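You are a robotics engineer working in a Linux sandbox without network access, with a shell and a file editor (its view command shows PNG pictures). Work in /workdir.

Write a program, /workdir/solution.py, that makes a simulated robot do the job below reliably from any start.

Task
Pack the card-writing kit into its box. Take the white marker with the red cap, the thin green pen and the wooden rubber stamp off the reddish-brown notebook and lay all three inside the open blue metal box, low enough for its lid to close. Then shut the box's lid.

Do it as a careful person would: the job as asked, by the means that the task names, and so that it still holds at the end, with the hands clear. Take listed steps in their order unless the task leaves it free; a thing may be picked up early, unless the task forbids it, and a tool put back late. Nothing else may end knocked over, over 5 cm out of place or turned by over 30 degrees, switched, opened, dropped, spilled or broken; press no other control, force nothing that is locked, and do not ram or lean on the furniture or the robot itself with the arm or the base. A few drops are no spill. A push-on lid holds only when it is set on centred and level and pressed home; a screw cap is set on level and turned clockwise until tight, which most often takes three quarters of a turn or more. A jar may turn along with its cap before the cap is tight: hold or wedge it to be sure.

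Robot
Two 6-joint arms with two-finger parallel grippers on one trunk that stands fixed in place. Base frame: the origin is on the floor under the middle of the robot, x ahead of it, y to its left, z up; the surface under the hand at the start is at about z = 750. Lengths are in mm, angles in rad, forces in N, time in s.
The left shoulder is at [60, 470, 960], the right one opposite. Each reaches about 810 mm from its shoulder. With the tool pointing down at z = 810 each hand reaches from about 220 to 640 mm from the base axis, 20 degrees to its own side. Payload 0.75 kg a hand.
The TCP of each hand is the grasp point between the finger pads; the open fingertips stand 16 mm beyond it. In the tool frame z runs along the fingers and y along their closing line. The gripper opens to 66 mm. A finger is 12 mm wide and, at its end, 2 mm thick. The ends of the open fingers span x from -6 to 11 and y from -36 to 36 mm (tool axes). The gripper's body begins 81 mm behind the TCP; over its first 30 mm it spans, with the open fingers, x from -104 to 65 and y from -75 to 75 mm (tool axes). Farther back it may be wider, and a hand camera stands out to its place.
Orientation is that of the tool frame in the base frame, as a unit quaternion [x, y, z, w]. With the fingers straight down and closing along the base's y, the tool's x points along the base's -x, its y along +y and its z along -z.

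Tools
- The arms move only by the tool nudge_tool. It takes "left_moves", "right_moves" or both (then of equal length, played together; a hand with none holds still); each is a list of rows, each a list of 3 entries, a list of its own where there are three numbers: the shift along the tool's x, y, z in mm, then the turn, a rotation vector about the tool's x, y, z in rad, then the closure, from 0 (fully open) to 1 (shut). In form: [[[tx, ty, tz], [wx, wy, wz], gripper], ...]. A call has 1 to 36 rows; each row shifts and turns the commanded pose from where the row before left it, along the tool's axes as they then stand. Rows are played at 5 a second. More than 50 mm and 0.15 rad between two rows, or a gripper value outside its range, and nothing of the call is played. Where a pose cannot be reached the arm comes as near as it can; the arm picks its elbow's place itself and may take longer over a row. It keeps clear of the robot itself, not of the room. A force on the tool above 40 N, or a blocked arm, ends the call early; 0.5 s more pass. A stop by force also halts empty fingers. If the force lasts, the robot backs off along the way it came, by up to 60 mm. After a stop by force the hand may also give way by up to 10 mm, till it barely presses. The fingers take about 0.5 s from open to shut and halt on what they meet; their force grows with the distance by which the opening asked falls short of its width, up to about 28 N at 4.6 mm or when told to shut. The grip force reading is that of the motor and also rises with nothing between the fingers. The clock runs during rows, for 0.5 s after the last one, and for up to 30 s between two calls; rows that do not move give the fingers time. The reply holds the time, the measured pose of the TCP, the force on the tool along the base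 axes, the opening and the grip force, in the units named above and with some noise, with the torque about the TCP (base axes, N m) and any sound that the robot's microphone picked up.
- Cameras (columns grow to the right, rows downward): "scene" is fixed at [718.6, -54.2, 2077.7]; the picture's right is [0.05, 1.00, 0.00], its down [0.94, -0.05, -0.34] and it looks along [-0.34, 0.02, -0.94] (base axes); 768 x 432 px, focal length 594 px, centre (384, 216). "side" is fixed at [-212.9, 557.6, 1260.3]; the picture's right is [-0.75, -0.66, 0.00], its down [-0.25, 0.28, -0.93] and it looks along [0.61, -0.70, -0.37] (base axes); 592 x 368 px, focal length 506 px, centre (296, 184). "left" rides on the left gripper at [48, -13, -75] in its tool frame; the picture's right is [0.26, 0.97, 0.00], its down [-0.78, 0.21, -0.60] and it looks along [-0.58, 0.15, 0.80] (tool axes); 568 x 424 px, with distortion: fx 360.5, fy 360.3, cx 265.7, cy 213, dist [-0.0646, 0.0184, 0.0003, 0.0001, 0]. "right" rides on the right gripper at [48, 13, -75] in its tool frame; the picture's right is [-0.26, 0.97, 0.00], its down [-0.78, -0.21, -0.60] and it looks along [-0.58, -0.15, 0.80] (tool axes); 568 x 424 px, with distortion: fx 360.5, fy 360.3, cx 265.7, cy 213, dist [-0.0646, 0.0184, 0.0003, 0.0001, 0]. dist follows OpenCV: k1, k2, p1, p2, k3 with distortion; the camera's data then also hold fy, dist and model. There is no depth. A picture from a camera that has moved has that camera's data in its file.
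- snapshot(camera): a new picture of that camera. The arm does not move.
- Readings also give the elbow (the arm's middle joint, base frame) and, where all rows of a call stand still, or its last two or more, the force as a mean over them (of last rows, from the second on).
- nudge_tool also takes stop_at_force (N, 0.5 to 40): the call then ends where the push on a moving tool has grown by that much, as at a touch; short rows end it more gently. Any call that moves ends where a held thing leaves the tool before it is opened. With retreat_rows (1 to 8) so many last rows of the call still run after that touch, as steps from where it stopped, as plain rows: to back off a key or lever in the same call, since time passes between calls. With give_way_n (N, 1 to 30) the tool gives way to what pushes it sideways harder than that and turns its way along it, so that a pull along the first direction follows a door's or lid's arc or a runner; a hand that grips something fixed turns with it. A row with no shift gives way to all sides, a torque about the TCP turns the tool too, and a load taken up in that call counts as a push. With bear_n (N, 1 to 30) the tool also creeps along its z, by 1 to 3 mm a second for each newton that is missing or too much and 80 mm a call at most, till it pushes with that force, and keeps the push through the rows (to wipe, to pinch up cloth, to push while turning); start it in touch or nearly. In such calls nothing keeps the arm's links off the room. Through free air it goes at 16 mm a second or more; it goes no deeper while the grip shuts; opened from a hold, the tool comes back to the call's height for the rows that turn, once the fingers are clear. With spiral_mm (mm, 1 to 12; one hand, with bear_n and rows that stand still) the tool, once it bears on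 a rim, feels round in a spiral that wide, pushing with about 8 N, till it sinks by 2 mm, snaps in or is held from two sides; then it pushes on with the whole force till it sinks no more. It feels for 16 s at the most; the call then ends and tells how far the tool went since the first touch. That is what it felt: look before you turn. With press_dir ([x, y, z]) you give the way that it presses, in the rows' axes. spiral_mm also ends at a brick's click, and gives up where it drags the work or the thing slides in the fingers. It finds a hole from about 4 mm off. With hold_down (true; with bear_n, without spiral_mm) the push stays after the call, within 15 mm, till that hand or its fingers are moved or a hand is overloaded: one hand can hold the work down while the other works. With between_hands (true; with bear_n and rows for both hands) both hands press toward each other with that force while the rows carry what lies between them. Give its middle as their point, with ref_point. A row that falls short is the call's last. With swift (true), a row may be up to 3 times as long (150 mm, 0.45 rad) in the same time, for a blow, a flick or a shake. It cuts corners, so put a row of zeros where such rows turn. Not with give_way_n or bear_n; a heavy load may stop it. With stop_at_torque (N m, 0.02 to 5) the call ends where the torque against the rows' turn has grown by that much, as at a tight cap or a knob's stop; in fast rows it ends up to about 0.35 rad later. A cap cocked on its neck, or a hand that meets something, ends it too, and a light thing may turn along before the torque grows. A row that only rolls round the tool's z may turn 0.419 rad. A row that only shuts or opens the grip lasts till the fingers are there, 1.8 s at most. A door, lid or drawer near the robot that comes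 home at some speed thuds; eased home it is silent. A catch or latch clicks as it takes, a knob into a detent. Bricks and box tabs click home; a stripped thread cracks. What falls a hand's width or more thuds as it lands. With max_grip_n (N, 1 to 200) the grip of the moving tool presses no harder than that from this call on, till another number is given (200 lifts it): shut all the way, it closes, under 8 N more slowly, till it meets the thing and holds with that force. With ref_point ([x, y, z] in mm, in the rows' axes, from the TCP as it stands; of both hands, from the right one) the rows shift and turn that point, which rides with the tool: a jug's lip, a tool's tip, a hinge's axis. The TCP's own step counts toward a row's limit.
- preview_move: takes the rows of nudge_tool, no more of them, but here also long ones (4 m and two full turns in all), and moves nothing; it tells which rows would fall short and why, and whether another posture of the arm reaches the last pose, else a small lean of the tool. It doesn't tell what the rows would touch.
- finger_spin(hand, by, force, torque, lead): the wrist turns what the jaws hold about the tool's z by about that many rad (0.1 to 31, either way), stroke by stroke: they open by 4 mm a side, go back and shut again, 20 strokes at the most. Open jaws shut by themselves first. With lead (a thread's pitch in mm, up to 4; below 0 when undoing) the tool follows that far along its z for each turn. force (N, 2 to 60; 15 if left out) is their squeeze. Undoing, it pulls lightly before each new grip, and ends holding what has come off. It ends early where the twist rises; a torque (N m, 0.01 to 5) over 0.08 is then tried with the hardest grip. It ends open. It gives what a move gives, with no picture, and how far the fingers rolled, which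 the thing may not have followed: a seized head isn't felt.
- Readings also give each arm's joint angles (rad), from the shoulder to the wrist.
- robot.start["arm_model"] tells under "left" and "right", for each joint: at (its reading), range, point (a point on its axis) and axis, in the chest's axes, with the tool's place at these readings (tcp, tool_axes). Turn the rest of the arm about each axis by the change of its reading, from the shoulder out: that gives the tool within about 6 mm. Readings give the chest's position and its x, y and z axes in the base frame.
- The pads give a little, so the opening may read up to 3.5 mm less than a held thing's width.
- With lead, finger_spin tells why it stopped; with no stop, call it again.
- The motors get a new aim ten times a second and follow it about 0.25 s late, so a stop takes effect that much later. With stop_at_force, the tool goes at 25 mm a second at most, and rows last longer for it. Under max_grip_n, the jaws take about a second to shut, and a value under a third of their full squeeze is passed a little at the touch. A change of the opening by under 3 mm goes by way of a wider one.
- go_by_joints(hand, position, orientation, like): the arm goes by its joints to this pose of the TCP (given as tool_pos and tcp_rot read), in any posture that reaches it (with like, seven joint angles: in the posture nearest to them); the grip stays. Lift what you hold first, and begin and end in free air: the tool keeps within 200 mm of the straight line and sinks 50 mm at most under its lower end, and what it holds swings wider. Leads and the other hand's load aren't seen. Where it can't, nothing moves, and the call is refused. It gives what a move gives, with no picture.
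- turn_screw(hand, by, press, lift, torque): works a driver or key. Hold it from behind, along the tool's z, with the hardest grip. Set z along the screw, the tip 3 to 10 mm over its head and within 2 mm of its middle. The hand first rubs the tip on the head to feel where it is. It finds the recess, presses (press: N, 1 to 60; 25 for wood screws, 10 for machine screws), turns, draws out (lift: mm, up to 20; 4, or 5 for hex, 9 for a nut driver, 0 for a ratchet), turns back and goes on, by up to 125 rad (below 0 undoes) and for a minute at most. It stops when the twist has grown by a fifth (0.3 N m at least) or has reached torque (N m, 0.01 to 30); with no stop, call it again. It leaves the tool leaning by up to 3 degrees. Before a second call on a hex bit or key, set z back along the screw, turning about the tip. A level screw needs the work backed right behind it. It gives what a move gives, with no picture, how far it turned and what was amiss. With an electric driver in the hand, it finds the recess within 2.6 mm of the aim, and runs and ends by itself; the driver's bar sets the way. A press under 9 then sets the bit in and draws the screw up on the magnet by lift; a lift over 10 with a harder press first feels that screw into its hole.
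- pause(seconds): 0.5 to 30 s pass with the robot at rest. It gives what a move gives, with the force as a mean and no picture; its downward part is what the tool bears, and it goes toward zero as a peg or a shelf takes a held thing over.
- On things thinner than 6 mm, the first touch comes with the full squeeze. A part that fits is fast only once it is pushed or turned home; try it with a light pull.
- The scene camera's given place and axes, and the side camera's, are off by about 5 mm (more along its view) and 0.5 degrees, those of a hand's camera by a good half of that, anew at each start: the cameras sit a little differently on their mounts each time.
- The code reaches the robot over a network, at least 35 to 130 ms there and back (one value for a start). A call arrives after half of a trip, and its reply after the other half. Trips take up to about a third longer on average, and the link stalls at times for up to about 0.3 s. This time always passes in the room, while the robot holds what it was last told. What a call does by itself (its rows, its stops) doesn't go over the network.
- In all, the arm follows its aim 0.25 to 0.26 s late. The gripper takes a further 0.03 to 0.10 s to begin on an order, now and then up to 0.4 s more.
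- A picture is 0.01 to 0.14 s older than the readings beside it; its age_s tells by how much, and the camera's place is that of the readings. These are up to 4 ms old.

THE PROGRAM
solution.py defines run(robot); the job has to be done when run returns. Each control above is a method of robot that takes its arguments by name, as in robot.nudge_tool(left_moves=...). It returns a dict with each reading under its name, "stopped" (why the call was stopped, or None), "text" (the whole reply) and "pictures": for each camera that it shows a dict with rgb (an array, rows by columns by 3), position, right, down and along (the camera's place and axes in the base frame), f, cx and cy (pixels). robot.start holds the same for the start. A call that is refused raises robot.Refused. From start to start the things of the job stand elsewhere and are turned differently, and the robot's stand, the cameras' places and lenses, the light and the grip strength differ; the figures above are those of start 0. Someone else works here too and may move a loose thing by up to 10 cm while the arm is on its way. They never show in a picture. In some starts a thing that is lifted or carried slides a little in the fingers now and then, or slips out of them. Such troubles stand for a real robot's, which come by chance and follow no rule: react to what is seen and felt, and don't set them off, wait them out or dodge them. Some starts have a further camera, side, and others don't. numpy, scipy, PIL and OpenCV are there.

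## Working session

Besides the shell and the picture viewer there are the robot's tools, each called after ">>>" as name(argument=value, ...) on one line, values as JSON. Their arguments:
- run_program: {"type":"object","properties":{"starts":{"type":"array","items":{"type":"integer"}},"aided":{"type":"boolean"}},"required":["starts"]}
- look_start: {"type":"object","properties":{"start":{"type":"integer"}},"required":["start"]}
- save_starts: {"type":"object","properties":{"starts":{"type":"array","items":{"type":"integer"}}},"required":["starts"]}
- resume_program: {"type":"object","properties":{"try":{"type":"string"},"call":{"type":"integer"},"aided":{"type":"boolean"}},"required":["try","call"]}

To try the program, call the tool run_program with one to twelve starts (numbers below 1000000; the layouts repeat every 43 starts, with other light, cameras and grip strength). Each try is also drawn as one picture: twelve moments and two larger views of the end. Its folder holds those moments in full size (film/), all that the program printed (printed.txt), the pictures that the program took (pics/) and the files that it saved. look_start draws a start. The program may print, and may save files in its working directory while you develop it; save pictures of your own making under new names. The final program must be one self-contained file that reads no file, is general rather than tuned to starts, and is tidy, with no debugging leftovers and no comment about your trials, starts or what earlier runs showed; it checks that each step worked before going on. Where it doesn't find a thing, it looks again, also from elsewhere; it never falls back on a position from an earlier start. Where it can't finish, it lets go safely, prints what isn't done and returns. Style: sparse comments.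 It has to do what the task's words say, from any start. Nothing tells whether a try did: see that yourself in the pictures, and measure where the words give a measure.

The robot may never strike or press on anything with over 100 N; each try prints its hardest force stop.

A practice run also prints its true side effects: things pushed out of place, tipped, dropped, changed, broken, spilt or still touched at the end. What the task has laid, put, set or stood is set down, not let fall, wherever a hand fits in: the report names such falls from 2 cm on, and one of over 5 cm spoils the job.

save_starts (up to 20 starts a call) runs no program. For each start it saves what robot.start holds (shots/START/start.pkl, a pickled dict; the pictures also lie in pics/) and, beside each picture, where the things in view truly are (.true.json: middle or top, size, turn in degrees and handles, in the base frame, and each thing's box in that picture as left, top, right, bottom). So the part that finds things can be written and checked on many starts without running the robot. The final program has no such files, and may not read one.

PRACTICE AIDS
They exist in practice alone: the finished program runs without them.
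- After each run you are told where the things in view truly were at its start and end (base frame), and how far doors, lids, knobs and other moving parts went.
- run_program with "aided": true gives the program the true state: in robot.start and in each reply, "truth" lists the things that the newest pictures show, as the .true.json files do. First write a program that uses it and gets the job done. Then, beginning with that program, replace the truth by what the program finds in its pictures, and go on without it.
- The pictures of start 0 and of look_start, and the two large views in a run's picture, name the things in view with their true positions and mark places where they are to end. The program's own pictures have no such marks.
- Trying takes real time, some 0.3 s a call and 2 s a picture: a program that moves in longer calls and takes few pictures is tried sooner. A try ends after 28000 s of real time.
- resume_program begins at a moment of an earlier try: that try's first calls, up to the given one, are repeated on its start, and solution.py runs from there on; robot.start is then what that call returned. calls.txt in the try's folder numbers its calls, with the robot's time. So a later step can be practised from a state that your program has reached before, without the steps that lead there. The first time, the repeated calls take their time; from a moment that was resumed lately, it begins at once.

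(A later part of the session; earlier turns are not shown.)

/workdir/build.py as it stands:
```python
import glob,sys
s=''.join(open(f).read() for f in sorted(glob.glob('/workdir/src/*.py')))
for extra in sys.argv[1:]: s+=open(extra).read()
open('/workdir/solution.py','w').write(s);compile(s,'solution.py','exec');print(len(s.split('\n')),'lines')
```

```bash
cd /workdir && cat src/f_rig.py src/g_plan.py
```

```text
# ---------------------------------------------------------------- driving the arms

JOINT_DOUBT = rad([1.3, 1.1, 0.8, 2.8, 1.6, 1.6])


def aim_range(q):
    """The lowest and highest aim at which the joints stay at q, by their friction and the shoulder's load."""
    load = 0.76 * np.sin(q[1] + ELBOW_OFFSET) + 0.45 * np.sin(q[1] + q[2])
    friction = rad([0.17, 0.5 + 0.65 * load, 0.5, 0.2, 0.28, 0.28])
    middle = q + rad([0, 0.9 - 1.6 * load, 0, 0, 0, 0])
    return middle - friction, middle + friction


class Arm:
    """The joints truly stand off their readings by bias[:6], and bias[6:] nudges the pose that follows
    into the fixed camera's frame; the hand's camera measures both. aim is the commanded posture."""

    def __init__(self, hand, start):
        self.hand, self.opening = hand, FULL_OPEN
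        self.load, self.grip = None, None
        self.read(start)
        self.aim = self.q
        # The joints' errors turn the hand more than they shift it.
        doubt, J = np.diag(JOINT_DOUBT ** 2), jacobian(hand, self.q)[:3]
        doubt -= doubt @ J.T @ np.linalg.solve(J @ doubt @ J.T + 36 * np.eye(3), J @ doubt)
        self.bias, self.doubt = np.zeros(12), block_diag(doubt, flat(10, rad(0.5)) + loose(3, rad(0.3)))
        self.mount = inverse(self.reading) @ camera_pose(start["pictures"][hand])
        self.seat_camera(start["pictures"][hand])

    def seat_camera(self, picture):
        """The open fingers in the picture show how the camera truly sits on the hand."""
        fingers, spread = open_fingers(), loose(3, rad(0.3))
        view = View(picture, fingers)
        view.pose = self.mount
        fingers.pose = view.climb(view.outline(fingers, np.eye(4)), np.zeros(3), spread)
        view.fit([fingers], [spread])
        share, in_sight = view.match(fingers, fingers.pose)
        if share > 0.8 and in_sight > 0.3:
            self.mount = inverse(fingers.pose) @ self.mount

    def read(self, reply):
        self.reading = pose(Rotation.from_quat(reply[self.hand + "_tcp_rot"]).as_matrix(),
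                            reply[self.hand + "_tool_pos"])
        self.q = joints_for(self.hand, self.reading)
        self.width = reply[self.hand + "_grip_width"]

    @property
    def pose(self):
        return self.pose_at(self.q)

    @property
    def load_pose(self):
        return self.pose @ inverse(self.grip.pose)

    def pose_at(self, q):
        return nudged(tool_pose(self.hand, q + self.bias[:6]), self.bias[6:])

    def joints(self, T):
        return joints_for(self.hand, nudged(T, -self.bias[6:])) - self.bias[:6]

    def balls(self, q, opening):
        links = link_balls(self.hand, q + self.bias[:6]) + np.r_[self.bias[6:9], 0]
        return np.concatenate([placed(self.pose_at(q), hand_balls(self.hand, opening)), links], -2)

    def learn(self, measure):
        """A Kalman step; measure turns the expected pose and its spread into better ones, or None."""
        self.doubt[6:, 6:] += loose(1.2, rad(0.2))
        H = np.c_[jacobian(self.hand, self.q + self.bias[:6]), np.eye(6)]
        spread = H @ self.doubt @ H.T
        fitted = measure(self.pose, spread)
        if fitted:
            gain = self.doubt @ H.T @ np.linalg.inv(spread)
            self.bias = self.bias + gain @ gap(self.pose, fitted[0])
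            self.doubt = self.doubt - gain @ (spread - fitted[1]) @ gain.T
        return bool(fitted)


class Rig:
    def __init__(self, robot):
        self.robot = robot
        self.arms = {hand: Arm(hand, robot.start) for hand in HANDS}

    def other(self, arm):
        return self.arms[OTHER[arm.hand]]

    def play(self, arm, aims):
        poses = tool_pose(arm.hand, np.vstack([arm.aim, aims]))
        steps = inverse(poses[:-1]) @ poses[1:]
        turns = Rotation.from_matrix(steps[:, :3, :3]).as_rotvec()
        closure = float(np.clip(1 - arm.opening / FULL_OPEN, 0, 1))
        rows = [[step[:3, 3].round(3).tolist(), w.round(6).tolist(), closure] for step, w in zip(steps, turns)]
        for first in range(0, len(rows), 36):
            try:
                reply = self.robot.nudge_tool(**{arm.hand + "_moves": rows[first:first + 36]})
            except self.robot.Refused as refusal:
                arm.aim = arm.q
                raise Trouble(f"a move was refused: {refusal}") from None
            for each in self.arms.values():
                each.read(reply)
            if reply["stopped"]:
                arm.aim = arm.q
                raise Trouble(f"the {arm.hand} arm stopped: {reply['stopped']}")
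        arm.aim = aims[-1]
        if arm.load and arm.width < 3:
            raise Trouble(f"the {arm.load.name} slipped out")

    def follow(self, arm, path, speed, most=np.inf):
        """Lead the joints along a fine path, speed mm a row at the most. Ending more than most mm
        off means that the hand has met something."""
        aims = [arm.aim]
        for before, q in zip(np.vstack([arm.q, path]), path):
            aims.append(np.clip(aims[-1] + 9 * (q - before), *aim_range(q)))
        aims = np.array(aims)
        poses = tool_pose(arm.hand, aims)
        turns = Rotation.from_matrix((inverse(poses[:-1]) @ poses[1:])[:, :3, :3]).magnitude()
        way = np.r_[0, np.maximum(norm(np.diff(poses[:, :3, 3], axis=0)), 300 * turns).cumsum()]
        rows = int(np.ceil(way[-1] / speed)) + 2
        pace = np.minimum(np.minimum(np.arange(1, rows + 1), np.arange(rows, 0, -1)), 3).cumsum()
        marks = way[-1] * np.r_[pace, pace[-1]] / pace[-1]
        self.play(arm, np.stack([np.interp(marks, way, joint) for joint in aims.T], 1))
        if differs(arm.reading, tool_pose(arm.hand, path[-1]), most, np.inf):
            raise Trouble(f"the {arm.hand} hand has met something")
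        arm.aim = np.clip(arm.aim - path[-1] + arm.q, *aim_range(arm.q))

    def glide(self, arm, goals, speed=14, most=np.inf):
        """Take the tool along straight lines through the goals."""
        corners = [arm.pose] + list(goals)
        path = arm.joints(np.concatenate([line(a, b)[1:] for a, b in zip(corners, corners[1:])]))
        if leeway(path).min() < -0.08 or abs(np.diff(np.vstack([arm.q, path]), axis=0)).max() > 0.5:
            raise Trouble(f"the {arm.hand} arm doesn't reach there")
        self.follow(arm, path, speed, most)

    def approach(self, arm, goals):
        """Go from goal to goal, each stage making up for the last one's error, and never push."""
        for goal in goals:
            self.glide(arm, [goal], 9, 9)

    def raise_aim(self, arm, mm):
        """Returns how far the hand followed."""
        before, aim = arm.reading[2, 3], joints_for(arm.hand, moved(tool_pose(arm.hand, arm.aim), mm * UP))
        self.play(arm, np.array([aim, aim]))
        return arm.reading[2, 3] - before

    def feel_down(self, arm, most):
        """Step down until the hand stalls, then up until it just comes free. False if nothing was met."""
        lag = 0.0
        for _ in range(int(np.ceil(most / 3)) + 2):
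            lost = 3 + self.raise_aim(arm, -3)
            lag = lag + lost if lost > 0.9 else 0.0
            if lag > 3.6 and lost > 2:
                risen = self.raise_aim(arm, lag + 3)
                for _ in range(8):
                    if risen > 0.8:
                        break
                    risen += self.raise_aim(arm, 2)
                return True
        return False

    def set_opening(self, arm, opening):
        arm.opening = min(opening, FULL_OPEN)
        self.play(arm, np.array([arm.aim] * 3))

    def view(self, camera, box):
        picture = self.robot.snapshot(camera=camera)["pictures"][camera]
        if camera in HANDS:
            arm = self.arms[camera]
            view = View(picture, box)
            view.pose = arm.pose @ arm.mount
            return view
        return View(picture, box, np.concatenate([arm.balls(arm.q, arm.width) for arm in self.arms.values()]))

# ---------------------------------------------------------------- planning

AMPLE, HOPELESS = 26.0, -25.0
PASS_COST = 7.0
Move = namedtuple("Move", "score pose way index")
Pass = namedtuple("Pass", "score giver_pose take")


def backed(T, way, distance):
    return moved(T, np.multiply.outer(distance, way))


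def opening_for(grip):
    return min(grip.width + 28, FULL_OPEN)


def on_lid(box, angle, x, back):
    """Fingertip frames on the lid's outer face, back mm from its front edge; they keep the box's axes."""
    return box @ lid_frame(angle) @ shift(x, back - LID_REACH, LID_THICK) @ turn("x", angle)


class Planner:
    """Scores are the room that a move leaves, in mm and up to AMPLE, less what speaks against it.
    After a failure, whim lets other choices come first."""

    def __init__(self, rig, world):
        self.rig, self.world = rig, world
        self.whim = 0.0

    def varied(self, costs):
        return costs + RANDOM.uniform(0, self.whim, np.shape(costs))

    def room(self, arm, q, opening, item=None, grip=None, low=False, others=None, lid=True):
        """item is being handled, and held if grip is given; low lets the fingers down to the floor."""
        balls = arm.balls(q, opening)
        floor = (balls[..., FINGER_BALLS:, 2] - balls[..., FINGER_BALLS:, 3]).min(-1) - TABLE_Z - 35
        balls[..., :FINGER_BALLS, 3] -= 7
        if grip is not None:
            load = placed(arm.pose_at(q) @ inverse(grip), item.balls - [0, 0, 0, 10])
            balls = np.concatenate([balls, load], -2)
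        room = np.minimum(floor, block_gap(balls, self.world.blocks(lid)))
        if not low:
            room = np.minimum(room, (balls[..., 2] - balls[..., 3]).min(-1) - TABLE_Z - BOOK_HEIGHT)
        for thing in self.world.items:
            if thing is not item and thing in self.world.known():
                near = balls[..., :FINGER_BALLS + 18, :] if low else balls
                room = np.minimum(room, ball_gap(near, placed(thing.pose, thing.balls)) + 4)
        return room if others is None else np.minimum(room, ball_gap(balls, others))

    def comfort(self, arm, poses, *state, **options):
        q = arm.joints(poses)
        margin = leeway(q)
        score = np.full(margin.shape, -200.0)
        fit = margin > 0.02
        if fit.any():
            score[fit] = (np.minimum(self.room(arm, q[fit], *state, **options), AMPLE)
                          - 50 * np.maximum(0.16 - margin[fit], 0))
        return score

    def ranked(self, arm, poses, costs, depths, *state, **options):
        """The best of these tool poses, each with the best way to come at it."""
        there, costs = self.comfort(arm, poses, *state, low=True, **options), self.varied(costs)
        top = np.argsort(costs - there)[:25]
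        axial = -poses[top, :3, 2]
        ways = np.stack([axial * 0 + UP, (axial + UP) / norm(axial + UP)[:, None], axial], 1)
        along = moved(poses[top, None, None], ways[:, :, None] * np.array(depths)[:, None])
        on_way = self.comfort(arm, along, *state, low=True, **options).min(2) + 3
        score = np.minimum(on_way, there[top, None])
        best = (score + 0.1 * on_way - [0, 0.5, 1]).argmax(1)
        moves = [Move(score[n, w] - costs[k], poses[k], ways[n, w], k) for n, (k, w) in enumerate(zip(top, best))]
        return sorted(moves, key=lambda move: -move.score)

    def picks(self, arm, item):
        poses = item.pose @ np.array([grip.pose for grip in item.picks])
        tips = carry(poses, [(PAD_MIDDLE, y, TIP) for y in (-20, 20)])[..., 2].min(1)
        sound = (poses[:, 2, 2] < -0.8) & (tips > self.world.floor_at(item.pose[:3, 3]) - 3)
        costs = np.array([grip.cost for grip in item.picks]) + 500 * ~sound
        return self.ranked(arm, poses, costs, (25, 50, 80), opening_for(item.picks[0]), item)

    def crowding(self, item, balls):
        """The cost of laying the item, as these balls, on or near the others."""
        costs = 0
        for other in self.world.items:
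            if other is not item and other in self.world.known():
                apart = ball_gap(balls, placed(other.pose, other.balls))
                costs = costs + np.clip(8 - apart, 0, 12) + 6 * (apart < 0)
        return costs

    def spots_in_box(self, item):
        """Poses in which the item may lie in the box, and their costs. Pens leave the middle free."""
        rod = isinstance(item, Rod)
        if rod:
            x, y, yaw = grid((-32, 0, 32), range(-54, 55, 9), (0, 180, -18, 18, 162, 198))
        else:
            x, y, yaw = grid(range(-66, 67, 22), range(-33, 34, 11), range(0, 360, 30))
        level = self.world.box.pose @ shift(x, y, BOX_FLOOR) @ turn("z", rad(yaw))
        balls = placed(level @ item.lying[0][0], item.balls)
        inside = abs(carry(inverse(self.world.box.pose), balls[..., :3])[..., :2])
        to_wall = (BOX_HALF - 6 - inside - balls[..., 3:]).min((1, 2))
        costs = (0.6 * np.maximum(16 - to_wall, 0) + rod * 0.18 * np.maximum(45 - inside[..., 1].min(1), 0)
                 + self.crowding(item, balls))
        keep = to_wall > 6
        return (np.concatenate([level[keep] @ rest for rest, _ in item.lying]),
                np.concatenate([costs[keep] + cost for _, cost in item.lying]))

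    def spots_on_notebook(self, item):
        x, y, yaw = grid((-40, 0, 40), (-40, 0, 40), range(0, 360, 30))
        level = self.world.notebook.pose @ shift(x, y, BOOK_HEIGHT) @ turn("z", rad(yaw))
        poses = np.concatenate([level @ rest for rest in [item.rests[0]] + [rest for rest, _ in item.lying]])
        balls = placed(poses, item.balls)
        inside = abs(carry(inverse(self.world.notebook.pose), balls[..., :3])[..., :2])
        return poses, np.maximum(inside - BOOK_HALF + 10, 0).max((1, 2)) + self.crowding(item, balls)

    def placing(self, arm, item, grip, spots):
        poses, costs = spots[0] @ grip.pose, spots[1]
        upright = poses[:, 2, 2] < -0.78
        if not upright.any():
            return Move(-200, None, None, None)
        return self.ranked(arm, poses[upright], costs[upright], (25, 55, 90, 140), grip.width + 10, item, grip.pose)[0]

    def hands_apart(self, giver, grip, takes):
        """The room between the two hands while the taker comes in and the giver goes away."""
        taker = self.rig.other(giver)
        steps = shift(z=-np.array([0, 15, 35]))[:, None]
        holding = placed(grip.pose, hand_balls(giver.hand, grip.width))
        leaving = placed(grip.pose @ steps, hand_balls(giver.hand, grip.width + 16))
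        poses = np.array([take.pose for take in takes])
        coming = placed(poses @ steps, hand_balls(taker.hand, opening_for(takes[0])))
        taken = placed(poses, hand_balls(taker.hand, takes[0].width))
        return np.minimum(ball_gap(coming, holding), ball_gap(taken, leaving)).min(0)

    def passing(self, giver, item, grip, onward):
        """Where the hands best meet; onward scores how well each take can then be set down."""
        taker = self.rig.other(giver)
        apart = self.hands_apart(giver, grip, item.takes)
        worth = {k: min(AMPLE, 1.6 * apart[k] + 6, onward(take) + 4) - self.varied(take.cost)
                 for k, take in enumerate(item.takes) if apart[k] > 2}
        x, y, z, yaw, roll = grid((300, 345, 390), (-50, 0, 50), (880, 930, 980, 1030),
                                  (0, -25, 25, 180, 155, 205), (-55, -42, -30, 30, 42, 55))
        middle = item.balls[:, :3].mean(0)
        places = shift(x, y, z) @ turn("z", rad(yaw)) @ turn("x", rad(roll)) @ shift(*-middle)
        giving = self.comfort(giver, places @ grip.pose @ shift(z=-np.array([0, 70]))[:, None], grip.width + 16, item)
        giving = np.minimum(giving.min(0), self.comfort(giver, places @ grip.pose, grip.width, item, grip.pose))
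        costs = self.varied((z - 880) / 40 + abs(x - 360) / 40)
        top = np.argsort(costs - giving)[:150]
        best = Pass(-200, None, None)
        for k in sorted(worth, key=worth.get, reverse=True)[:8]:
            take = item.takes[k]
            poses = places[top] @ take.pose @ shift(z=-np.array([0, 70]))[:, None]
            taking = self.comfort(taker, poses, opening_for(take), item).min(0)
            looks_down = -(poses[0] @ taker.mount)[:, 2, 2]
            clutter = 8 * (1 - looks_down) + 30 * np.maximum(0.6 - looks_down, 0)
            score = np.minimum(giving[top], taking) - costs[top] - clutter + worth[k] - AMPLE + 4
            if score.max() > best.score:
                best = Pass(score.max(), places[top[score.argmax()]] @ grip.pose, take)
        return best

    def onward(self, arm, item, spots):
        known = {}

        def score(take):
            grip = take._replace(pose=item.regarded(take.pose))
            key = (grip.pose.round(2) + 0.0).tobytes()
            if key not in known:
                known[key] = self.placing(arm, item, grip, spots).score
            return known[key]
        return score

    def delivering(self, arm, item, grip, spots, onward):
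        """The score of the best way from this grip into the box, and its pass if it has one."""
        direct = self.placing(arm, item, grip, spots).score
        if direct < AMPLE - PASS_COST - 4:
            meeting = self.passing(arm, item, grip, onward)
            if meeting.score - PASS_COST > direct:
                return meeting.score - PASS_COST, meeting
        return direct, None

    def fetching(self, item):
        """The arm and pick that start the best way into the box."""
        spots, best = self.spots_in_box(item), (-np.inf,)
        for arm in self.rig.arms.values():
            onward = self.onward(self.rig.other(arm), item, spots)
            for pick in self.picks(arm, item)[:10]:
                if pick.score < -5 - self.whim or 1.5 * pick.score + AMPLE < best[0]:
                    break
                rest = self.delivering(arm, item, item.picks[pick.index], spots, onward)[0]
                if rest > HOPELESS and 1.5 * pick.score + rest > best[0]:
                    best = 1.5 * pick.score + rest, arm, pick
        if len(best) == 1:
            raise Trouble(f"no hand gets the {item.name} into the box")
        return best[1:]

    def lowering(self):
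        """The arm and the tool poses by which shut fingers come down behind the lid and tip it over."""
        start = self.world.lid_angle
        angles = np.linspace(start + rad(18), max(start - rad(55), 0), 8)[:, None]
        x, lean, heading, roll = grid((-100, -70, 70, 100), (20, 40, 60, 80), range(0, 360, 30), range(0, 360, 45))
        stance = turn("z", rad(heading)) @ turn("y", rad(lean)) @ turn("z", rad(roll)) @ DOWN @ shift(x=-PAD_MIDDLE, z=-TIP)
        poses = on_lid(self.world.box.pose, angles, x, 32) @ stance
        lid = [block(np.eye(4), (-123, -LID_REACH, -1), (123, 0, LID_THICK)),
               block(np.eye(4), (-55, -100, 0), (55, -74, 46))]
        in_lid = inverse(self.world.box.pose @ lid_frame(np.minimum(angles, start))) @ poses
        best = (-np.inf,)
        for arm in self.rig.arms.values():
            balls = placed(in_lid, hand_balls(arm.hand, 0))
            play = np.minimum(block_gap(balls[0], lid) + 8, block_gap(balls[..., FINGER_BALLS - 8:, :], lid).min(0) + 14)
            there = self.comfort(arm, np.concatenate([poses, backed(poses[[0, -1]], UP, 55)]), 0, lid=False).min(0)
            score = np.minimum(there, play) - self.varied(lean / 10 + abs(x) / 40)
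            score[abs(np.diff(arm.joints(poses), axis=0)).max((0, 2)) > 0.5] = -200
            if score.max() > best[0]:
                best = score.max(), arm, poses[:, score.argmax()]
        if best[0] < 0:
            raise Trouble("no hand reaches the lid")
        return best[1:]

    def pressing(self):
        """The arm and the move that bring shut fingers down on the front of the closed lid."""
        x, back, yaw, tilt = grid((-85, -60, 60, 85), (20, 40, 60), range(0, 360, 30), (0, 20))
        poses = (on_lid(self.world.box.pose, 0, x, back) @ turn("z", rad(yaw)) @ turn("y", rad(tilt))
                 @ DOWN @ shift(z=-TIP))
        costs = tilt / 5 + abs(x) / 30 + back / 8
        moves = {arm: self.ranked(arm, poses, costs, (25, 60), 0, lid=False)[0] for arm in self.rig.arms.values()}
        arm = max(moves, key=lambda each: moves[each].score)
        if moves[arm].score < 0:
            raise Trouble("no hand reaches the lid")
        return arm, moves[arm]

    def lookouts(self, spot):
        """Arms and poses from which a hand's camera sees the spot from various sides."""
        for yaw in rad([0, 70, -70, 140, -140]):
            back, z = grid((80, 130, 190), (1000, 1050))
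            poses = shift(spot[0], spot[1], z) @ turn("z", yaw) @ shift(-back) @ DOWN
            scores = {arm: self.comfort(arm, poses, FULL_OPEN) for arm in self.rig.arms.values()}
            arm = max(scores, key=lambda each: scores[each].max())
            if scores[arm].max() > 15:
                yield arm, poses[scores[arm].argmax()]

    def surroundings(self, arm):
        """How the arm's hand stands, and the other arm as balls."""
        other = self.rig.other(arm)
        others = other.balls(other.q, other.width)
        if other.load:
            others = np.vstack([others, placed(other.load_pose, other.load.balls)])
        return (max(arm.width, arm.opening), arm.load, arm.grip and arm.grip.pose), others

    def way_out(self, arm):
        """The end of a short straight retreat, or None if the hand stands in the clear."""
        state, others = self.surroundings(arm)
        if self.room(arm, arm.q, *state, others=others) > 30:
            return None
        axial = -arm.pose[:3, 2]
        ways = np.array([axial, (axial + UP) / norm(axial + UP), UP])
        poses = moved(arm.pose, ways[:, None] * np.array([15, 35, 70])[:, None])
        return poses[self.comfort(arm, poses, *state, low=True, others=others).sum(1).argmax(), -1]

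    def route(self, arm, goal):
        """A fine joint path to the goal that keeps clear of everything."""
        state, others = self.surroundings(arm)
        start, end = arm.q, arm.joints(goal)
        if leeway(end) < -0.03:
            raise Trouble(f"the {arm.hand} arm doesn't reach there")
        ends = self.room(arm, np.array([start, end]), *state, others=others)

        def through(vias, count):
            t = np.linspace(0, 1, count)[:, None]
            a, b = vias[..., :1, :], vias[..., 1:, :]
            return (1 - t) ** 3 * start + 3 * t * (1 - t) * ((1 - t) * a + t * b) + t ** 3 * end

        def judge(vias):
            q = through(vias, 36)
            tips = tool_pose(arm.hand, q)[..., :3, 3]
            way = np.concatenate([0 * tips[:, :1, 0], norm(np.diff(tips, axis=1)).cumsum(1)], 1)
            wanted = np.minimum(np.minimum(ends[0] + 0.3 * way, ends[1] + 0.3 * (way[:, -1:] - way)), 35)
            lack = np.maximum(wanted - self.room(arm, q, *state, others=others), 0)
            beyond = np.maximum(-leeway(q) - 0.03, 0).max(1)
            off_table = np.maximum(280 - tips[..., 0], 0).mean(1) * bool(arm.load)
            length = way[:, -1] + 60 * norm(np.diff(q, axis=1)).sum(1)
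            return length + 25 * lack.max(1) + 100 * lack.mean(1) + 5000 * beyond + 5 * off_table, lack.max(1)

        best = straight = start + np.outer([1 / 3, 2 / 3], end - start)
        if judge(best[None])[1][0] > 4:
            trials = np.array([straight + [0, -back, -up, 0, up + back, 0]
                               for back in (0, 0.2, 0.5) for up in (0, 0.2, 0.45)])
            for scale in (0.3, 0.25, 0.2, 0.15, 0.1, 0.07, 0.05, 0.03):
                cost, lack = judge(trials)
                best, short = trials[cost.argmin()], lack[cost.argmin()]
                trials = np.concatenate([best[None], best + RANDOM.normal(0, scale, (40, 2, 6))])
            if short > 22:
                raise Trouble(f"the {arm.hand} arm finds no free way")
        return through(best, 100)[1:]
```

```bash
cd /workdir && cat src/h_job.py
```

```text
# ---------------------------------------------------------------- the job

TRIES = 6


class Job:
    def __init__(self, robot):
        self.rig, self.world = Rig(robot), World()
        self.planner = Planner(self.rig, self.world)
        self.arms = list(self.rig.arms.values())
        self.failures = dict.fromkeys(self.world.items + [self.world.box], 0)
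        self.subject, self.shut = self.world.box, False

    def travel(self, arm, goal):
        self.rig.follow(arm, self.planner.route(arm, goal), 26 if arm.load else 36)

    def park(self, arm):
        """Wait beside the work, out of the fixed camera's way and with the hand's camera on it."""
        side = SIDE[arm.hand]
        goal = shift(215, 300 * side, 1070) @ turn("z", -side * rad(55)) @ DOWN
        arm.opening = FULL_OPEN
        if differs(arm.pose, goal, 45, 0.5):
            self.travel(arm, goal)

    def survey(self, radius=200):
        self.world.survey(self.rig.view("scene", self.world.box), radius)

    def check_box(self, planned):
        self.survey()
        if differs(planned, self.world.box.pose, 6, rad(3)):
            raise Trouble("the box has moved")

    def look(self, arm, wanted=()):
        """Take a picture with the hand's camera and learn from it where that hand truly is."""
        view = self.rig.view(arm.hand, self.world.box)
        return view, arm.learn(lambda expected, spread: self.world.align(view, expected, spread, wanted))

    def overview(self):
        for arm in self.arms:
            self.park(arm)
        view = self.rig.view("scene", self.world.box)
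        if self.world.box.pose is not None:
            self.world.gauge_lid(view)
        self.world.survey(view, 200)

    def find(self, thing):
        """Look farther afield, and then with the hands' cameras from all sides."""
        if thing.pose is None:
            self.survey(450)
        for arm, goal in self.planner.lookouts(self.world.last_seen.get(thing, (400, 0))):
            if thing.pose is not None:
                break
            self.park(self.rig.other(arm))
            self.travel(arm, goal)
            self.look(arm, [thing])
        if thing.pose is None:
            raise Trouble(f"the {thing.name} is not to be seen")

    def hold(self, arm, item, grip, way_back):
        """Shut the fingers and check that the item is between them."""
        self.rig.set_opening(arm, 0)
        if abs(arm.width - grip.width + 1.5) > 6:
            self.rig.set_opening(arm, opening_for(grip))
            self.rig.glide(arm, [backed(arm.pose, way_back, 75)])
            raise Trouble(f"the {arm.hand} hand missed the {item.name}")
        x, _, z = (inverse(item.pose @ grip.pose) @ arm.pose)[:3, 3]
        arm.load, arm.grip = item, grip._replace(pose=item.regarded(grip.pose @ shift(x, 0, z)))
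        self.world.held.add(item)

    def forget_load(self, arm):
        item, arm.load, arm.grip = arm.load, None, None
        self.world.held.discard(item)
        self.world.last_seen[item] = arm.pose[:3, 3]

    def pick(self, item):
        arm, move = self.planner.fetching(item)
        rig, grip, box = self.rig, item.picks[move.index], self.world.box.pose
        goal, planned = move.pose, item.pose
        self.park(rig.other(arm))
        arm.opening = opening_for(grip)
        self.travel(arm, backed(goal, move.way, 80))
        self.check_box(box)
        for heights in ((50, 32), (9,)):
            self.look(arm, [item])
            if item.pose is not None and isinstance(item, Stamp):
                item.pose = min(item.pose @ turn("z", np.array([0, np.pi])), key=lambda T: norm(gap(planned, T)[3:]))
            if item.pose is None or differs(planned, item.pose, 14, rad(14)):
                raise Trouble(f"the {item.name} is not where it was")
            goal = item.pose @ grip.pose
            rig.glide(arm, backed(goal, move.way, np.array(heights)), 10, 9 if heights[-1] < 10 else np.inf)
        if carry(goal, [(PAD_MIDDLE, 0, TIP)])[0, 2] < self.world.floor_at(item.pose[:3, 3]) + 5:
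            rig.approach(arm, [backed(goal, UP, 4)])
            rig.feel_down(arm, 12)
        else:
            rig.approach(arm, [goal])
        self.hold(arm, item, grip, move.way)
        lifted = backed(arm.pose, UP, 10)
        rig.glide(arm, [lifted, backed(lifted, move.way, 65)])

    def measure_load(self, giver, taker):
        """Find the held item in the picture of the other hand's camera. It may have swung between the pads."""
        item, pivot, axis = giver.load, giver.pose[:3, 3], giver.pose[:3, 1]
        view, _ = self.look(taker)
        spread = loose(5, rad(2.5)) + block_diag(np.zeros((3, 3)), np.outer(axis, axis) * rad(12) ** 2)
        lever = np.eye(6)
        lever[:3, 3:] = np.cross(giver.load_pose[:3, 3] - pivot, np.eye(3))
        for width, needed in ((1, 0.75), (4, 0.65), (1, 0.5)):
            item.pose = giver.load_pose
            for scale, blur in ((width, 2), (0.3, 1)):
                item.pose = view.climb(view.outline(item, item.pose), pivot, spread * scale, 1000, blur) @ item.pose
            view.fit([item], [lever @ spread @ lever.T])
            share, in_sight = view.match(item, item.pose)
            if share > needed and in_sight > 0.15:
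                giver.grip = giver.grip._replace(pose=inverse(item.pose) @ giver.pose)
                return
        raise Trouble(f"the {item.name} is not to be seen in the {giver.hand} hand")

    def pass_over(self, giver, meeting):
        rig, item, take = self.rig, giver.load, meeting.take
        taker = rig.other(giver)
        self.park(taker)
        self.travel(giver, meeting.giver_pose)
        self.travel(taker, giver.load_pose @ take.pose @ shift(z=-70))
        self.measure_load(giver, taker)
        goal = item.pose @ take.pose
        if (self.planner.hands_apart(giver, giver.grip, [take])[0] < -2
                or differs(taker.pose, goal @ shift(z=-70), 40, rad(20))):
            raise Trouble(f"the {item.name} has shifted in the fingers")
        taker.opening = opening_for(take)
        rig.glide(taker, goal @ shift(z=-np.array([60, 36])), 10)
        rig.approach(taker, goal @ shift(z=-np.array([14, 0])))
        self.hold(taker, item, take, -taker.pose[:3, 2])
        width, giver.load, giver.grip = giver.grip.width, None, None
        rig.set_opening(giver, width + 16)
        rig.glide(giver, [giver.pose @ shift(z=-70)])
        self.park(giver)
        rig.set_opening(taker, 0)
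        return taker

    def set_down(self, arm, spots):
        rig, item, grip, box = self.rig, arm.load, arm.grip, self.world.box.pose
        move = self.planner.placing(arm, item, grip, spots)
        if move.score < HOPELESS:
            raise Trouble(f"the {arm.hand} hand finds no place for the {item.name}")
        self.park(rig.other(arm))
        self.travel(arm, backed(move.pose, move.way, 140))
        self.check_box(box)
        rig.glide(arm, [backed(move.pose, move.way, 85)])
        self.check_box(box)
        above = backed(move.pose, UP, 12)
        rig.approach(arm, [backed(above, move.way, 45), backed(above, move.way, 15), above])
        rig.feel_down(arm, 22)
        self.forget_load(arm)
        item.pose = item.at_rest(move.pose @ inverse(grip.pose))
        rig.set_opening(arm, grip.width + 10)
        rig.glide(arm, [backed(arm.pose, UP, 20), backed(move.pose, move.way, 90), backed(move.pose, move.way, 140)])
        rig.set_opening(arm, FULL_OPEN)
        self.look(arm, [item])

    def deliver(self, arm):
        item, planner = arm.load, self.planner
        spots = planner.spots_in_box(item)
        onward = planner.onward(self.rig.other(arm), item, spots)
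        score, meeting = planner.delivering(arm, item, arm.grip, spots, onward)
        if score < HOPELESS or self.failures[item] >= TRIES:
            self.set_down(arm, planner.spots_on_notebook(item))
            raise Trouble(f"the {item.name} had to be put back")
        if meeting:
            arm = self.pass_over(arm, meeting)
        self.set_down(arm, planner.spots_in_box(item))

    def lower_lid(self):
        """Tip the lid slowly past its balance; its own weight takes it down."""
        arm, poses = self.planner.lowering()
        rig, box = self.rig, self.world.box.pose
        arm.opening = 0
        self.travel(arm, backed(poses[0], UP, 55))
        self.check_box(box)
        rig.glide(arm, [backed(poses[0], UP, 35)])
        rig.approach(arm, poses[:1])
        rig.glide(arm, poses[1:], 7)
        rig.glide(arm, [backed(poses[-1], UP, 55)])
        self.world.lid_angle = 0
        self.world.box.parts = box_parts(0)

    def press_lid(self):
        """Press the lid home and feel that it lies level with the rim."""
        arm, move = self.planner.pressing()
        rig, box = self.rig, self.world.box.pose
        arm.opening = 0
        self.travel(arm, backed(move.pose, move.way, 60))
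        self.check_box(box)
        rig.glide(arm, [backed(move.pose, UP, 16)], 8)
        rig.feel_down(arm, 30)
        proud = arm.pose[2, 3] - move.pose[2, 3]
        rig.glide(arm, [backed(arm.pose, move.way, 60)])
        self.park(arm)
        if proud > 9:
            raise Trouble(f"the lid stands {proud:.0f} mm proud")
        self.shut = True

    def step(self):
        """Do the next part of the job, going by what is seen and felt. False when nothing is left to try."""
        world = self.world
        for arm in self.arms:
            if arm.load:
                self.subject = arm.load
                self.deliver(arm)
                return True
        self.overview()
        if self.failures[world.box] >= TRIES:
            return False
        self.subject = world.box
        self.find(world.box)
        self.find(world.notebook)
        waiting = [item for item in world.items if not world.packed(item)]
        if not waiting:
            (self.lower_lid if world.lid_angle else self.press_lid)()
            return not self.shut
        waiting = [item for item in waiting if self.failures[item] < TRIES]
        if not waiting or not world.lid_angle:
            return False
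        self.subject = item = waiting[0]
        for arm in self.arms:
            self.look(arm)
        self.find(item)
        if not world.packed(item):
            self.pick(item)
        return True

    def recover(self):
        """See what the hands still hold, and draw them back into the clear."""
        self.failures[self.subject] += 1
        self.planner.whim = 2.0 * (self.failures[self.subject] - 1)
        for arm in self.arms:
            if arm.load:
                with suppress(Trouble):
                    self.rig.set_opening(arm, 0)
                if arm.width < 3:
                    arm.load.pose = None
                    self.forget_load(arm)
        for arm in sorted(self.arms, key=lambda each: bool(each.load)):
            goal = self.planner.way_out(arm)
            if goal is not None:
                with suppress(Trouble):
                    self.rig.glide(arm, [goal], 10)

    def undone(self):
        left = [f"the {item.name} is not in the box" for item in self.world.items if not self.world.packed(item)]
        return left + ["the lid is not shut"] * (not self.shut)


def run(robot):
    job = Job(robot)
    for _ in range(60):
        try:
            if not job.step():
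                break
        except Trouble as trouble:
            print(f"Trying again: {trouble}.")
            job.recover()
    undone = job.undone()
    print("Not done: " + "; ".join(undone) + "." if undone else "The kit is packed and the lid is shut.")
```

```bash
cd /workdir && cat mock.py | head -60; python3 build.py devtail.py; timeout 500 python3 mock.py 3 9 2>&1 | tail -20
```

```text
# logic smoke test: ideal arms, no vision
from lib import *
import sys
class Mock:
    class Refused(Exception): pass
    def __init__(s,start):
        s.start=start;s.T={h:pose(Rotation.from_quat(start[h+'_tcp_rot']).as_matrix(),start[h+'_tool_pos']) for h in HANDS};s.w={h:66. for h in HANDS};s.n=0;s.rows=0
    def nudge_tool(s,**k):
        (key,rows),=k.items();h=key.split('_')[0];s.n+=1;s.rows+=len(rows);assert 1<=len(rows)<=36
        for t,w,c in rows:
            assert norm(np.array(t))<=50 and norm(np.array(w))<=.15,(t,w)
            s.T[h]=s.T[h]@pose(cv2.Rodrigues(np.array(w,float))[0],t);s.w[h]=66*(1-c)
        r={'stopped':None,'text':''}
        for g in HANDS:
            r[g+'_tcp_rot']=Rotation.from_matrix(s.T[g][:3,:3]).as_quat();r[g+'_tool_pos']=s.T[g][:3,3].copy();r[g+'_grip_width']=max(s.w[g],s.width.get(g,0))
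        return r
    width={}
aim_range=lambda q:(q,q)
def hold(f):
    def g(job,arm,item,grip,way): job.rig.robot.width[arm.hand]=grip.width-2;return f(job,arm,item,grip,way)
    return g
Job.hold=hold(Job.hold);Job.look=lambda *a,**k:(None,True);World.survey=World.gauge_lid=Rig.view=lambda *a,**k:None
def ml(job,giver,taker): giver.load.pose=giver.load_pose
Job.measure_load=ml
Rig.feel_down=lambda rig,arm,most:rig.raise_aim(arm,-most/2-1)
init=Job.__init__
for i in map(int,sys.argv[1:]):
    s,T=dev.load(i)
    def ji(job,robot):
        init(job,robot);w=job.world
        for t in [w.box,w.notebook]+w.items:t.pose=truepose(t.name,T)
        w.fence()
    Job.__init__=ji;m=Mock(s);t0=time.time();run(m);print(i,m.n,'calls',m.rows,'rows %.0f s'%(time.time()-t0),flush=True)
1563 lines
Trying again: the right hand has met something.
Trying again: the right hand has met something.
The kit is packed and the lid is shut.
3 95 calls 1019 rows 32 s
Trying again: the right hand has met something.
Trying again: the right hand has met something.
Trying again: the right hand has met something.
The kit is packed and the lid is shut.
9 110 calls 1114 rows 48 s
```

>>> run_program(starts=[3,9,21,22,12,25])

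```text
start 3: the program ran to its end; ended at 361 s after 191 calls; force stops 0; side effects: none; picture: runs/013_start3/film.png
truly, at the start (base frame, mm): marker pen middle [470.0, 190.0, 773.0], turned -90.0 degrees; cash box middle [447.0, -40.0, 776.0], turned -92.0 degrees; rubber stamp middle [340.0, 190.0, 803.0], turned -90.0 degrees; pen middle [410.0, 190.0, 769.0], turned -90.0 degrees; cash box lid middle [577.0, -45.0, 884.0], turned to 105.0 degrees (shut 0.0, open 105.0); notebook middle [400.0, 190.0, 757.0], turned -90.0 degrees; prayer mat case middle [655.0, 339.0, 954.0], turned 21.0 degrees; lemon tart box middle [653.0, 246.0, 887.0], turned 5.0 degrees; white flower sprig middle [713.0, 233.0, 899.0], turned -82.0 degrees; large brocade gift tub middle [330.0, -270.0, 767.0], turned -90.0 degrees; white flower sprig middle [700.0, 288.0, 892.0], turned -81.0 degrees; leaf sprig middle [711.0, 284.0, 918.0], turned -81.0 degrees; leaf sprig middle [732.0, 224.0, 894.0], turned -81.0 degrees; small brocade gift tub middle [450.0, -270.0, 768.0], turned -90.0 degrees; white flower sprig middle [747.0, 229.0, 901.0], turned -81.0 degrees; shrink film middle [726.0, 288.0, 903.0]
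truly, at the end (base frame, mm): marker pen middle [419.0, -3.0, 763.0], turned 89.0 degrees; cash box middle [447.0, -40.0, 776.0], turned -92.0 degrees; rubber stamp middle [460.0, -112.0, 770.0], turned 148.0 degrees; pen middle [435.0, -71.0, 760.0], turned 69.0 degrees; cash box lid middle [445.0, -40.0, 826.0], turned to -0.0 degrees (shut 0.0, open 105.0); large brocade gift tub middle [330.0, -270.0, 767.0], turned -90.0 degrees; notebook middle [401.0, 190.0, 757.0], turned -90.0 degrees; small brocade gift tub middle [450.0, -270.0, 768.0], turned -90.0 degrees; lining cloth middle [390.0, -470.0, 756.0]; brown hamper middle [400.0, 570.0, 812.0], turned -90.0 degrees; prayer mat case middle [655.0, 339.0, 954.0], turned 21.0 degrees
truly, parts that move: cash box lid turns from 0 (shut) to 105 (open) degrees: 105 at the start, -0 to 105 on the way, -0 at the end; packed hamper lid turns from 0 (shut) to 110 (open) degrees: 109.5 at the start, 109.5 to 109.5 on the way, 109.5 at the end; heat gun switch slides from 0 (shut) to 21 (open) mm: 0 at the start, 0 to 0 on the way, 0 at the end; brown hamper lid turns from 0 (shut) to 110 (open) degrees: 110 at the start, 110 to 110 on the way, 110 at the end
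Trying again: the pen is not where it was.
The kit is packed and the lid is shut.
sim 361 s, real 718 s, cpu 79 s, 191 calls

start 9: the program ran to its end; ended at 360 s after 192 calls; force stops 0; side effects: none; picture: runs/013_start9/film.png
truly, at the start (base frame, mm): marker pen middle [420.0, 90.0, 773.0], turned -90.0 degrees; cash box middle [442.0, -162.0, 776.0], turned -171.0 degrees; rubber stamp middle [290.0, 90.0, 803.0], turned -90.0 degrees; pen middle [360.0, 90.0, 769.0], turned -90.0 degrees; cash box lid middle [463.0, -290.0, 884.0], turned to 105.0 degrees (shut 0.0, open 105.0); notebook middle [350.0, 90.0, 757.0], turned -90.0 degrees; small brocade gift tub middle [400.0, -370.0, 768.0], turned -90.0 degrees; large brocade gift tub middle [280.0, -370.0, 767.0], turned -90.0 degrees; lemon tart box middle [603.0, 146.0, 887.0], turned 5.0 degrees; prayer mat case middle [605.0, 239.0, 954.0], turned 21.0 degrees; heat gun switch middle [572.0, -417.0, 804.0], slid to 0.0 (shut 0.0, open 21.0); white flower sprig middle [663.0, 133.0, 899.0], turned -82.0 degrees; heat gun middle [643.0, -392.0, 782.0], turned 10.0 degrees; white flower sprig middle [650.0, 189.0, 892.0], turned -81.0 degrees; leaf sprig middle [661.0, 184.0, 918.0], turned -81.0 degrees; leaf sprig middle [682.0, 124.0, 894.0], turned -81.0 degrees
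truly, at the end (base frame, mm): marker pen middle [473.0, -127.0, 764.0], turned -170.0 degrees; cash box middle [442.0, -162.0, 776.0], turned -171.0 degrees; rubber stamp middle [483.0, -190.0, 770.0], turned 129.0 degrees; pen middle [400.0, -161.0, 758.0], turned 171.0 degrees; cash box lid middle [442.0, -160.0, 826.0], turned to -0.0 degrees (shut 0.0, open 105.0); large brocade gift tub middle [280.0, -370.0, 767.0], turned -90.0 degrees; brown hamper middle [350.0, 470.0, 812.0], turned -90.0 degrees; small brocade gift tub middle [400.0, -370.0, 768.0], turned -90.0 degrees; notebook middle [350.0, 90.0, 757.0], turned -90.0 degrees; prayer mat case middle [605.0, 239.0, 954.0], turned 21.0 degrees; lining cloth middle [340.0, -570.0, 756.0]
truly, parts that move: cash box lid turns from 0 (shut) to 105 (open) degrees: 105 at the start, -0 to 105 on the way, -0 at the end; heat gun switch slides from 0 (shut) to 21 (open) mm: 0 at the start, 0 to 0 on the way, 0 at the end; brown hamper lid turns from 0 (shut) to 110 (open) degrees: 110 at the start, 110 to 110 on the way, 110 at the end
The kit is packed and the lid is shut.
sim 360 s, real 681 s, cpu 70 s, 192 calls

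start 21: the program ran to its end; ended at 303 s after 157 calls; force stops 0; side effects: none; picture: runs/013_start21/film.png
truly, at the start (base frame, mm): marker pen middle [470.0, 190.0, 773.0], turned -90.0 degrees; cash box middle [493.0, -44.0, 776.0], turned 165.0 degrees; rubber stamp middle [340.0, 190.0, 803.0], turned -90.0 degrees; pen middle [410.0, 190.0, 769.0], turned -90.0 degrees; cash box lid middle [459.0, -170.0, 884.0], turned to 105.0 degrees (shut 0.0, open 105.0); large brocade gift tub middle [330.0, -270.0, 767.0], turned -90.0 degrees; notebook middle [400.0, 190.0, 757.0], turned -90.0 degrees; small brocade gift tub middle [450.0, -270.0, 768.0], turned -90.0 degrees
truly, at the end (base frame, mm): marker pen middle [466.0, -16.0, 763.0], turned 166.0 degrees; cash box middle [493.0, -44.0, 776.0], turned 165.0 degrees; rubber stamp middle [547.0, -85.0, 770.0], turned 15.0 degrees; pen middle [450.0, -68.0, 759.0], turned -34.0 degrees; cash box lid middle [494.0, -42.0, 826.0], turned to -0.0 degrees (shut 0.0, open 105.0); large brocade gift tub middle [330.0, -270.0, 767.0], turned -90.0 degrees; notebook middle [400.0, 190.0, 757.0], turned -90.0 degrees; small brocade gift tub middle [450.0, -270.0, 768.0], turned -90.0 degrees; lining cloth middle [390.0, -470.0, 756.0]; brown hamper middle [400.0, 570.0, 812.0], turned -90.0 degrees; prayer mat case middle [655.0, 339.0, 954.0], turned 21.0 degrees
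truly, parts that move: cash box lid turns from 0 (shut) to 105 (open) degrees: 105 at the start, -0 to 105 on the way, -0 at the end; brown hamper lid turns from 0 (shut) to 110 (open) degrees: 110 at the start, 110 to 110 on the way, 110 at the end; heat gun switch slides from 0 (shut) to 21 (open) mm: 0 at the start, 0 to 0 on the way, 0 at the end; packed hamper lid turns from 0 (shut) to 110 (open) degrees: 109.5 at the start, 109.5 to 109.5 on the way, 109.5 at the end
The kit is packed and the lid is shut.
sim 303 s, real 555 s, cpu 55 s, 157 calls

start 22: the program ran to its end; ended at 385 s after 190 calls; force stops 0; side effects: none; picture: runs/013_start22/film.png
truly, at the start (base frame, mm): marker pen middle [470.0, 90.0, 773.0], turned -90.0 degrees; cash box middle [392.0, -147.0, 776.0], turned 108.0 degrees; rubber stamp middle [340.0, 90.0, 803.0], turned -90.0 degrees; pen middle [410.0, 90.0, 769.0], turned -90.0 degrees; cash box lid middle [268.0, -187.0, 884.0], turned to 105.0 degrees (shut 0.0, open 105.0); notebook middle [400.0, 90.0, 757.0], turned -90.0 degrees; large brocade gift tub middle [330.0, -370.0, 767.0], turned -90.0 degrees; prayer mat case middle [655.0, 239.0, 954.0], turned 21.0 degrees; lemon tart box middle [653.0, 146.0, 887.0], turned 5.0 degrees; small brocade gift tub middle [450.0, -370.0, 768.0], turned -90.0 degrees; white flower sprig middle [713.0, 133.0, 899.0], turned -82.0 degrees
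truly, at the end (base frame, mm): marker pen middle [432.0, -175.0, 764.0], turned 106.0 degrees; cash box middle [392.0, -147.0, 776.0], turned 108.0 degrees; rubber stamp middle [392.0, -197.0, 770.0], turned 168.0 degrees; pen middle [381.0, -117.0, 759.0], turned 85.0 degrees; cash box lid middle [394.0, -146.0, 826.0], turned to -0.0 degrees (shut 0.0, open 105.0); large brocade gift tub middle [330.0, -370.0, 767.0], turned -90.0 degrees; brown hamper lid middle [400.0, 604.0, 971.0], turned to 110.0 degrees (shut 0.0, open 110.0); brown hamper middle [400.0, 470.0, 812.0], turned -90.0 degrees; small brocade gift tub middle [450.0, -370.0, 768.0], turned -90.0 degrees; notebook middle [400.0, 90.0, 757.0], turned -90.0 degrees
truly, parts that move: cash box lid turns from 0 (shut) to 105 (open) degrees: 105 at the start, -0 to 105 on the way, -0 at the end; brown hamper lid turns from 0 (shut) to 110 (open) degrees: 110 at the start, 110 to 110 on the way, 110 at the end; packed hamper lid turns from 0 (shut) to 110 (open) degrees: 109.5 at the start, 109.5 to 109.5 on the way, 109.5 at the end; heat gun switch slides from 0 (shut) to 21 (open) mm: 0 at the start, 0 to 0 on the way, 0 at the end
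The kit is packed and the lid is shut.
sim 385 s, real 712 s, cpu 73 s, 190 calls

start 12: the program ran to its end; ended at 474 s after 239 calls; force stops 0; side effects: none; picture: runs/013_start12/film.png
truly, at the start (base frame, mm): marker pen middle [420.0, 140.0, 773.0], turned -90.0 degrees; cash box middle [344.0, -95.0, 776.0], turned -66.0 degrees; rubber stamp middle [290.0, 140.0, 803.0], turned -90.0 degrees; pen middle [360.0, 140.0, 769.0], turned -90.0 degrees; cash box lid middle [463.0, -43.0, 884.0], turned to 105.0 degrees (shut 0.0, open 105.0); notebook middle [350.0, 140.0, 757.0], turned -90.0 degrees; large brocade gift tub middle [280.0, -320.0, 767.0], turned -90.0 degrees; prayer mat case middle [605.0, 289.0, 954.0], turned 21.0 degrees; lemon tart box middle [603.0, 196.0, 887.0], turned 5.0 degrees; white flower sprig middle [663.0, 183.0, 899.0], turned -82.0 degrees; small brocade gift tub middle [400.0, -320.0, 768.0], turned -90.0 degrees; white flower sprig middle [650.0, 239.0, 892.0], turned -81.0 degrees; leaf sprig middle [661.0, 234.0, 918.0], turned -81.0 degrees; leaf sprig middle [682.0, 174.0, 894.0], turned -81.0 degrees; white flower sprig middle [697.0, 180.0, 901.0], turned -81.0 degrees
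truly, at the end (base frame, mm): marker pen middle [313.0, -116.0, 764.0], turned 114.0 degrees; cash box middle [344.0, -95.0, 776.0], turned -66.0 degrees; rubber stamp middle [390.0, -126.0, 770.0], turned 173.0 degrees; pen middle [340.0, -50.0, 759.0], turned -67.0 degrees; cash box lid middle [342.0, -96.0, 826.0], turned to -0.0 degrees (shut 0.0, open 105.0); large brocade gift tub middle [280.0, -320.0, 767.0], turned -90.0 degrees; small brocade gift tub middle [400.0, -320.0, 768.0], turned -90.0 degrees; brown hamper middle [350.0, 520.0, 812.0], turned -90.0 degrees; notebook middle [350.0, 140.0, 757.0], turned -90.0 degrees; brown hamper lid middle [350.0, 654.0, 971.0], turned to 110.0 degrees (shut 0.0, open 110.0); prayer mat case middle [605.0, 289.0, 954.0], turned 21.0 degrees; lining cloth middle [340.0, -520.0, 756.0]
truly, parts that move: cash box lid turns from 0 (shut) to 105 (open) degrees: 105 at the start, -0 to 105 on the way, -0 at the end; brown hamper lid turns from 0 (shut) to 110 (open) degrees: 110 at the start, 110 to 110 on the way, 110 at the end; heat gun switch slides from 0 (shut) to 21 (open) mm: 0 at the start, 0 to 0 on the way, 0 at the end
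Trying again: the left arm stopped: stopped in row 9 (left hand): the held thing left the tool; the commanded pose is now the measured one.
Trying again: the pen is not where it was.
Trying again: the left arm stopped: stopped in row 9 (left hand): the held thing left the tool; the commanded pose is now the measured one.
The kit is packed and the lid is shut.
sim 474 s, real 936 s, cpu 109 s, 239 calls

start 25: the program ran to its end; ended at 346 s after 184 calls; force stops 0; side effects: none; picture: runs/013_start25/film.png
truly, at the start (base frame, mm): marker pen middle [470.0, 190.0, 773.0], turned -90.0 degrees; cash box middle [406.0, -47.0, 776.0], turned -64.0 degrees; rubber stamp middle [340.0, 190.0, 803.0], turned -90.0 degrees; pen middle [410.0, 190.0, 769.0], turned -90.0 degrees; cash box lid middle [523.0, 11.0, 884.0], turned to 105.0 degrees (shut 0.0, open 105.0); notebook middle [400.0, 190.0, 757.0], turned -90.0 degrees; prayer mat case middle [655.0, 339.0, 954.0], turned 21.0 degrees; lemon tart box middle [653.0, 246.0, 887.0], turned 5.0 degrees; large brocade gift tub middle [330.0, -270.0, 767.0], turned -90.0 degrees; white flower sprig middle [713.0, 233.0, 899.0], turned -82.0 degrees; white flower sprig middle [700.0, 288.0, 892.0], turned -81.0 degrees; leaf sprig middle [711.0, 284.0, 918.0], turned -81.0 degrees; small brocade gift tub middle [450.0, -270.0, 768.0], turned -90.0 degrees; leaf sprig middle [732.0, 224.0, 894.0], turned -81.0 degrees; packed hamper lid middle [718.0, 390.0, 976.0], turned to 109.5 degrees (shut 0.0, open 110.0); white flower sprig middle [747.0, 229.0, 901.0], turned -81.0 degrees
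truly, at the end (base frame, mm): marker pen middle [364.0, -23.0, 763.0], turned -81.0 degrees; cash box middle [406.0, -47.0, 776.0], turned -64.0 degrees; rubber stamp middle [457.0, -102.0, 770.0], turned 178.0 degrees; pen middle [412.0, -86.0, 758.0], turned -82.0 degrees; cash box lid middle [404.0, -48.0, 826.0], turned to -0.0 degrees (shut 0.0, open 105.0); large brocade gift tub middle [330.0, -270.0, 767.0], turned -90.0 degrees; notebook middle [400.0, 190.0, 757.0], turned -90.0 degrees; small brocade gift tub middle [450.0, -270.0, 768.0], turned -90.0 degrees; lining cloth middle [390.0, -470.0, 756.0]; brown hamper middle [400.0, 570.0, 812.0], turned -90.0 degrees
truly, parts that move: cash box lid turns from 0 (shut) to 105 (open) degrees: 105 at the start, -0 to 105 on the way, -0 at the end; packed hamper lid turns from 0 (shut) to 110 (open) degrees: 109.5 at the start, 109.5 to 109.5 on the way, 109.5 at the end; brown hamper lid turns from 0 (shut) to 110 (open) degrees: 110 at the start, 110 to 110 on the way, 110 at the end
The kit is packed and the lid is shut.
sim 346 s, real 675 s, cpu 64 s, 184 calls
```

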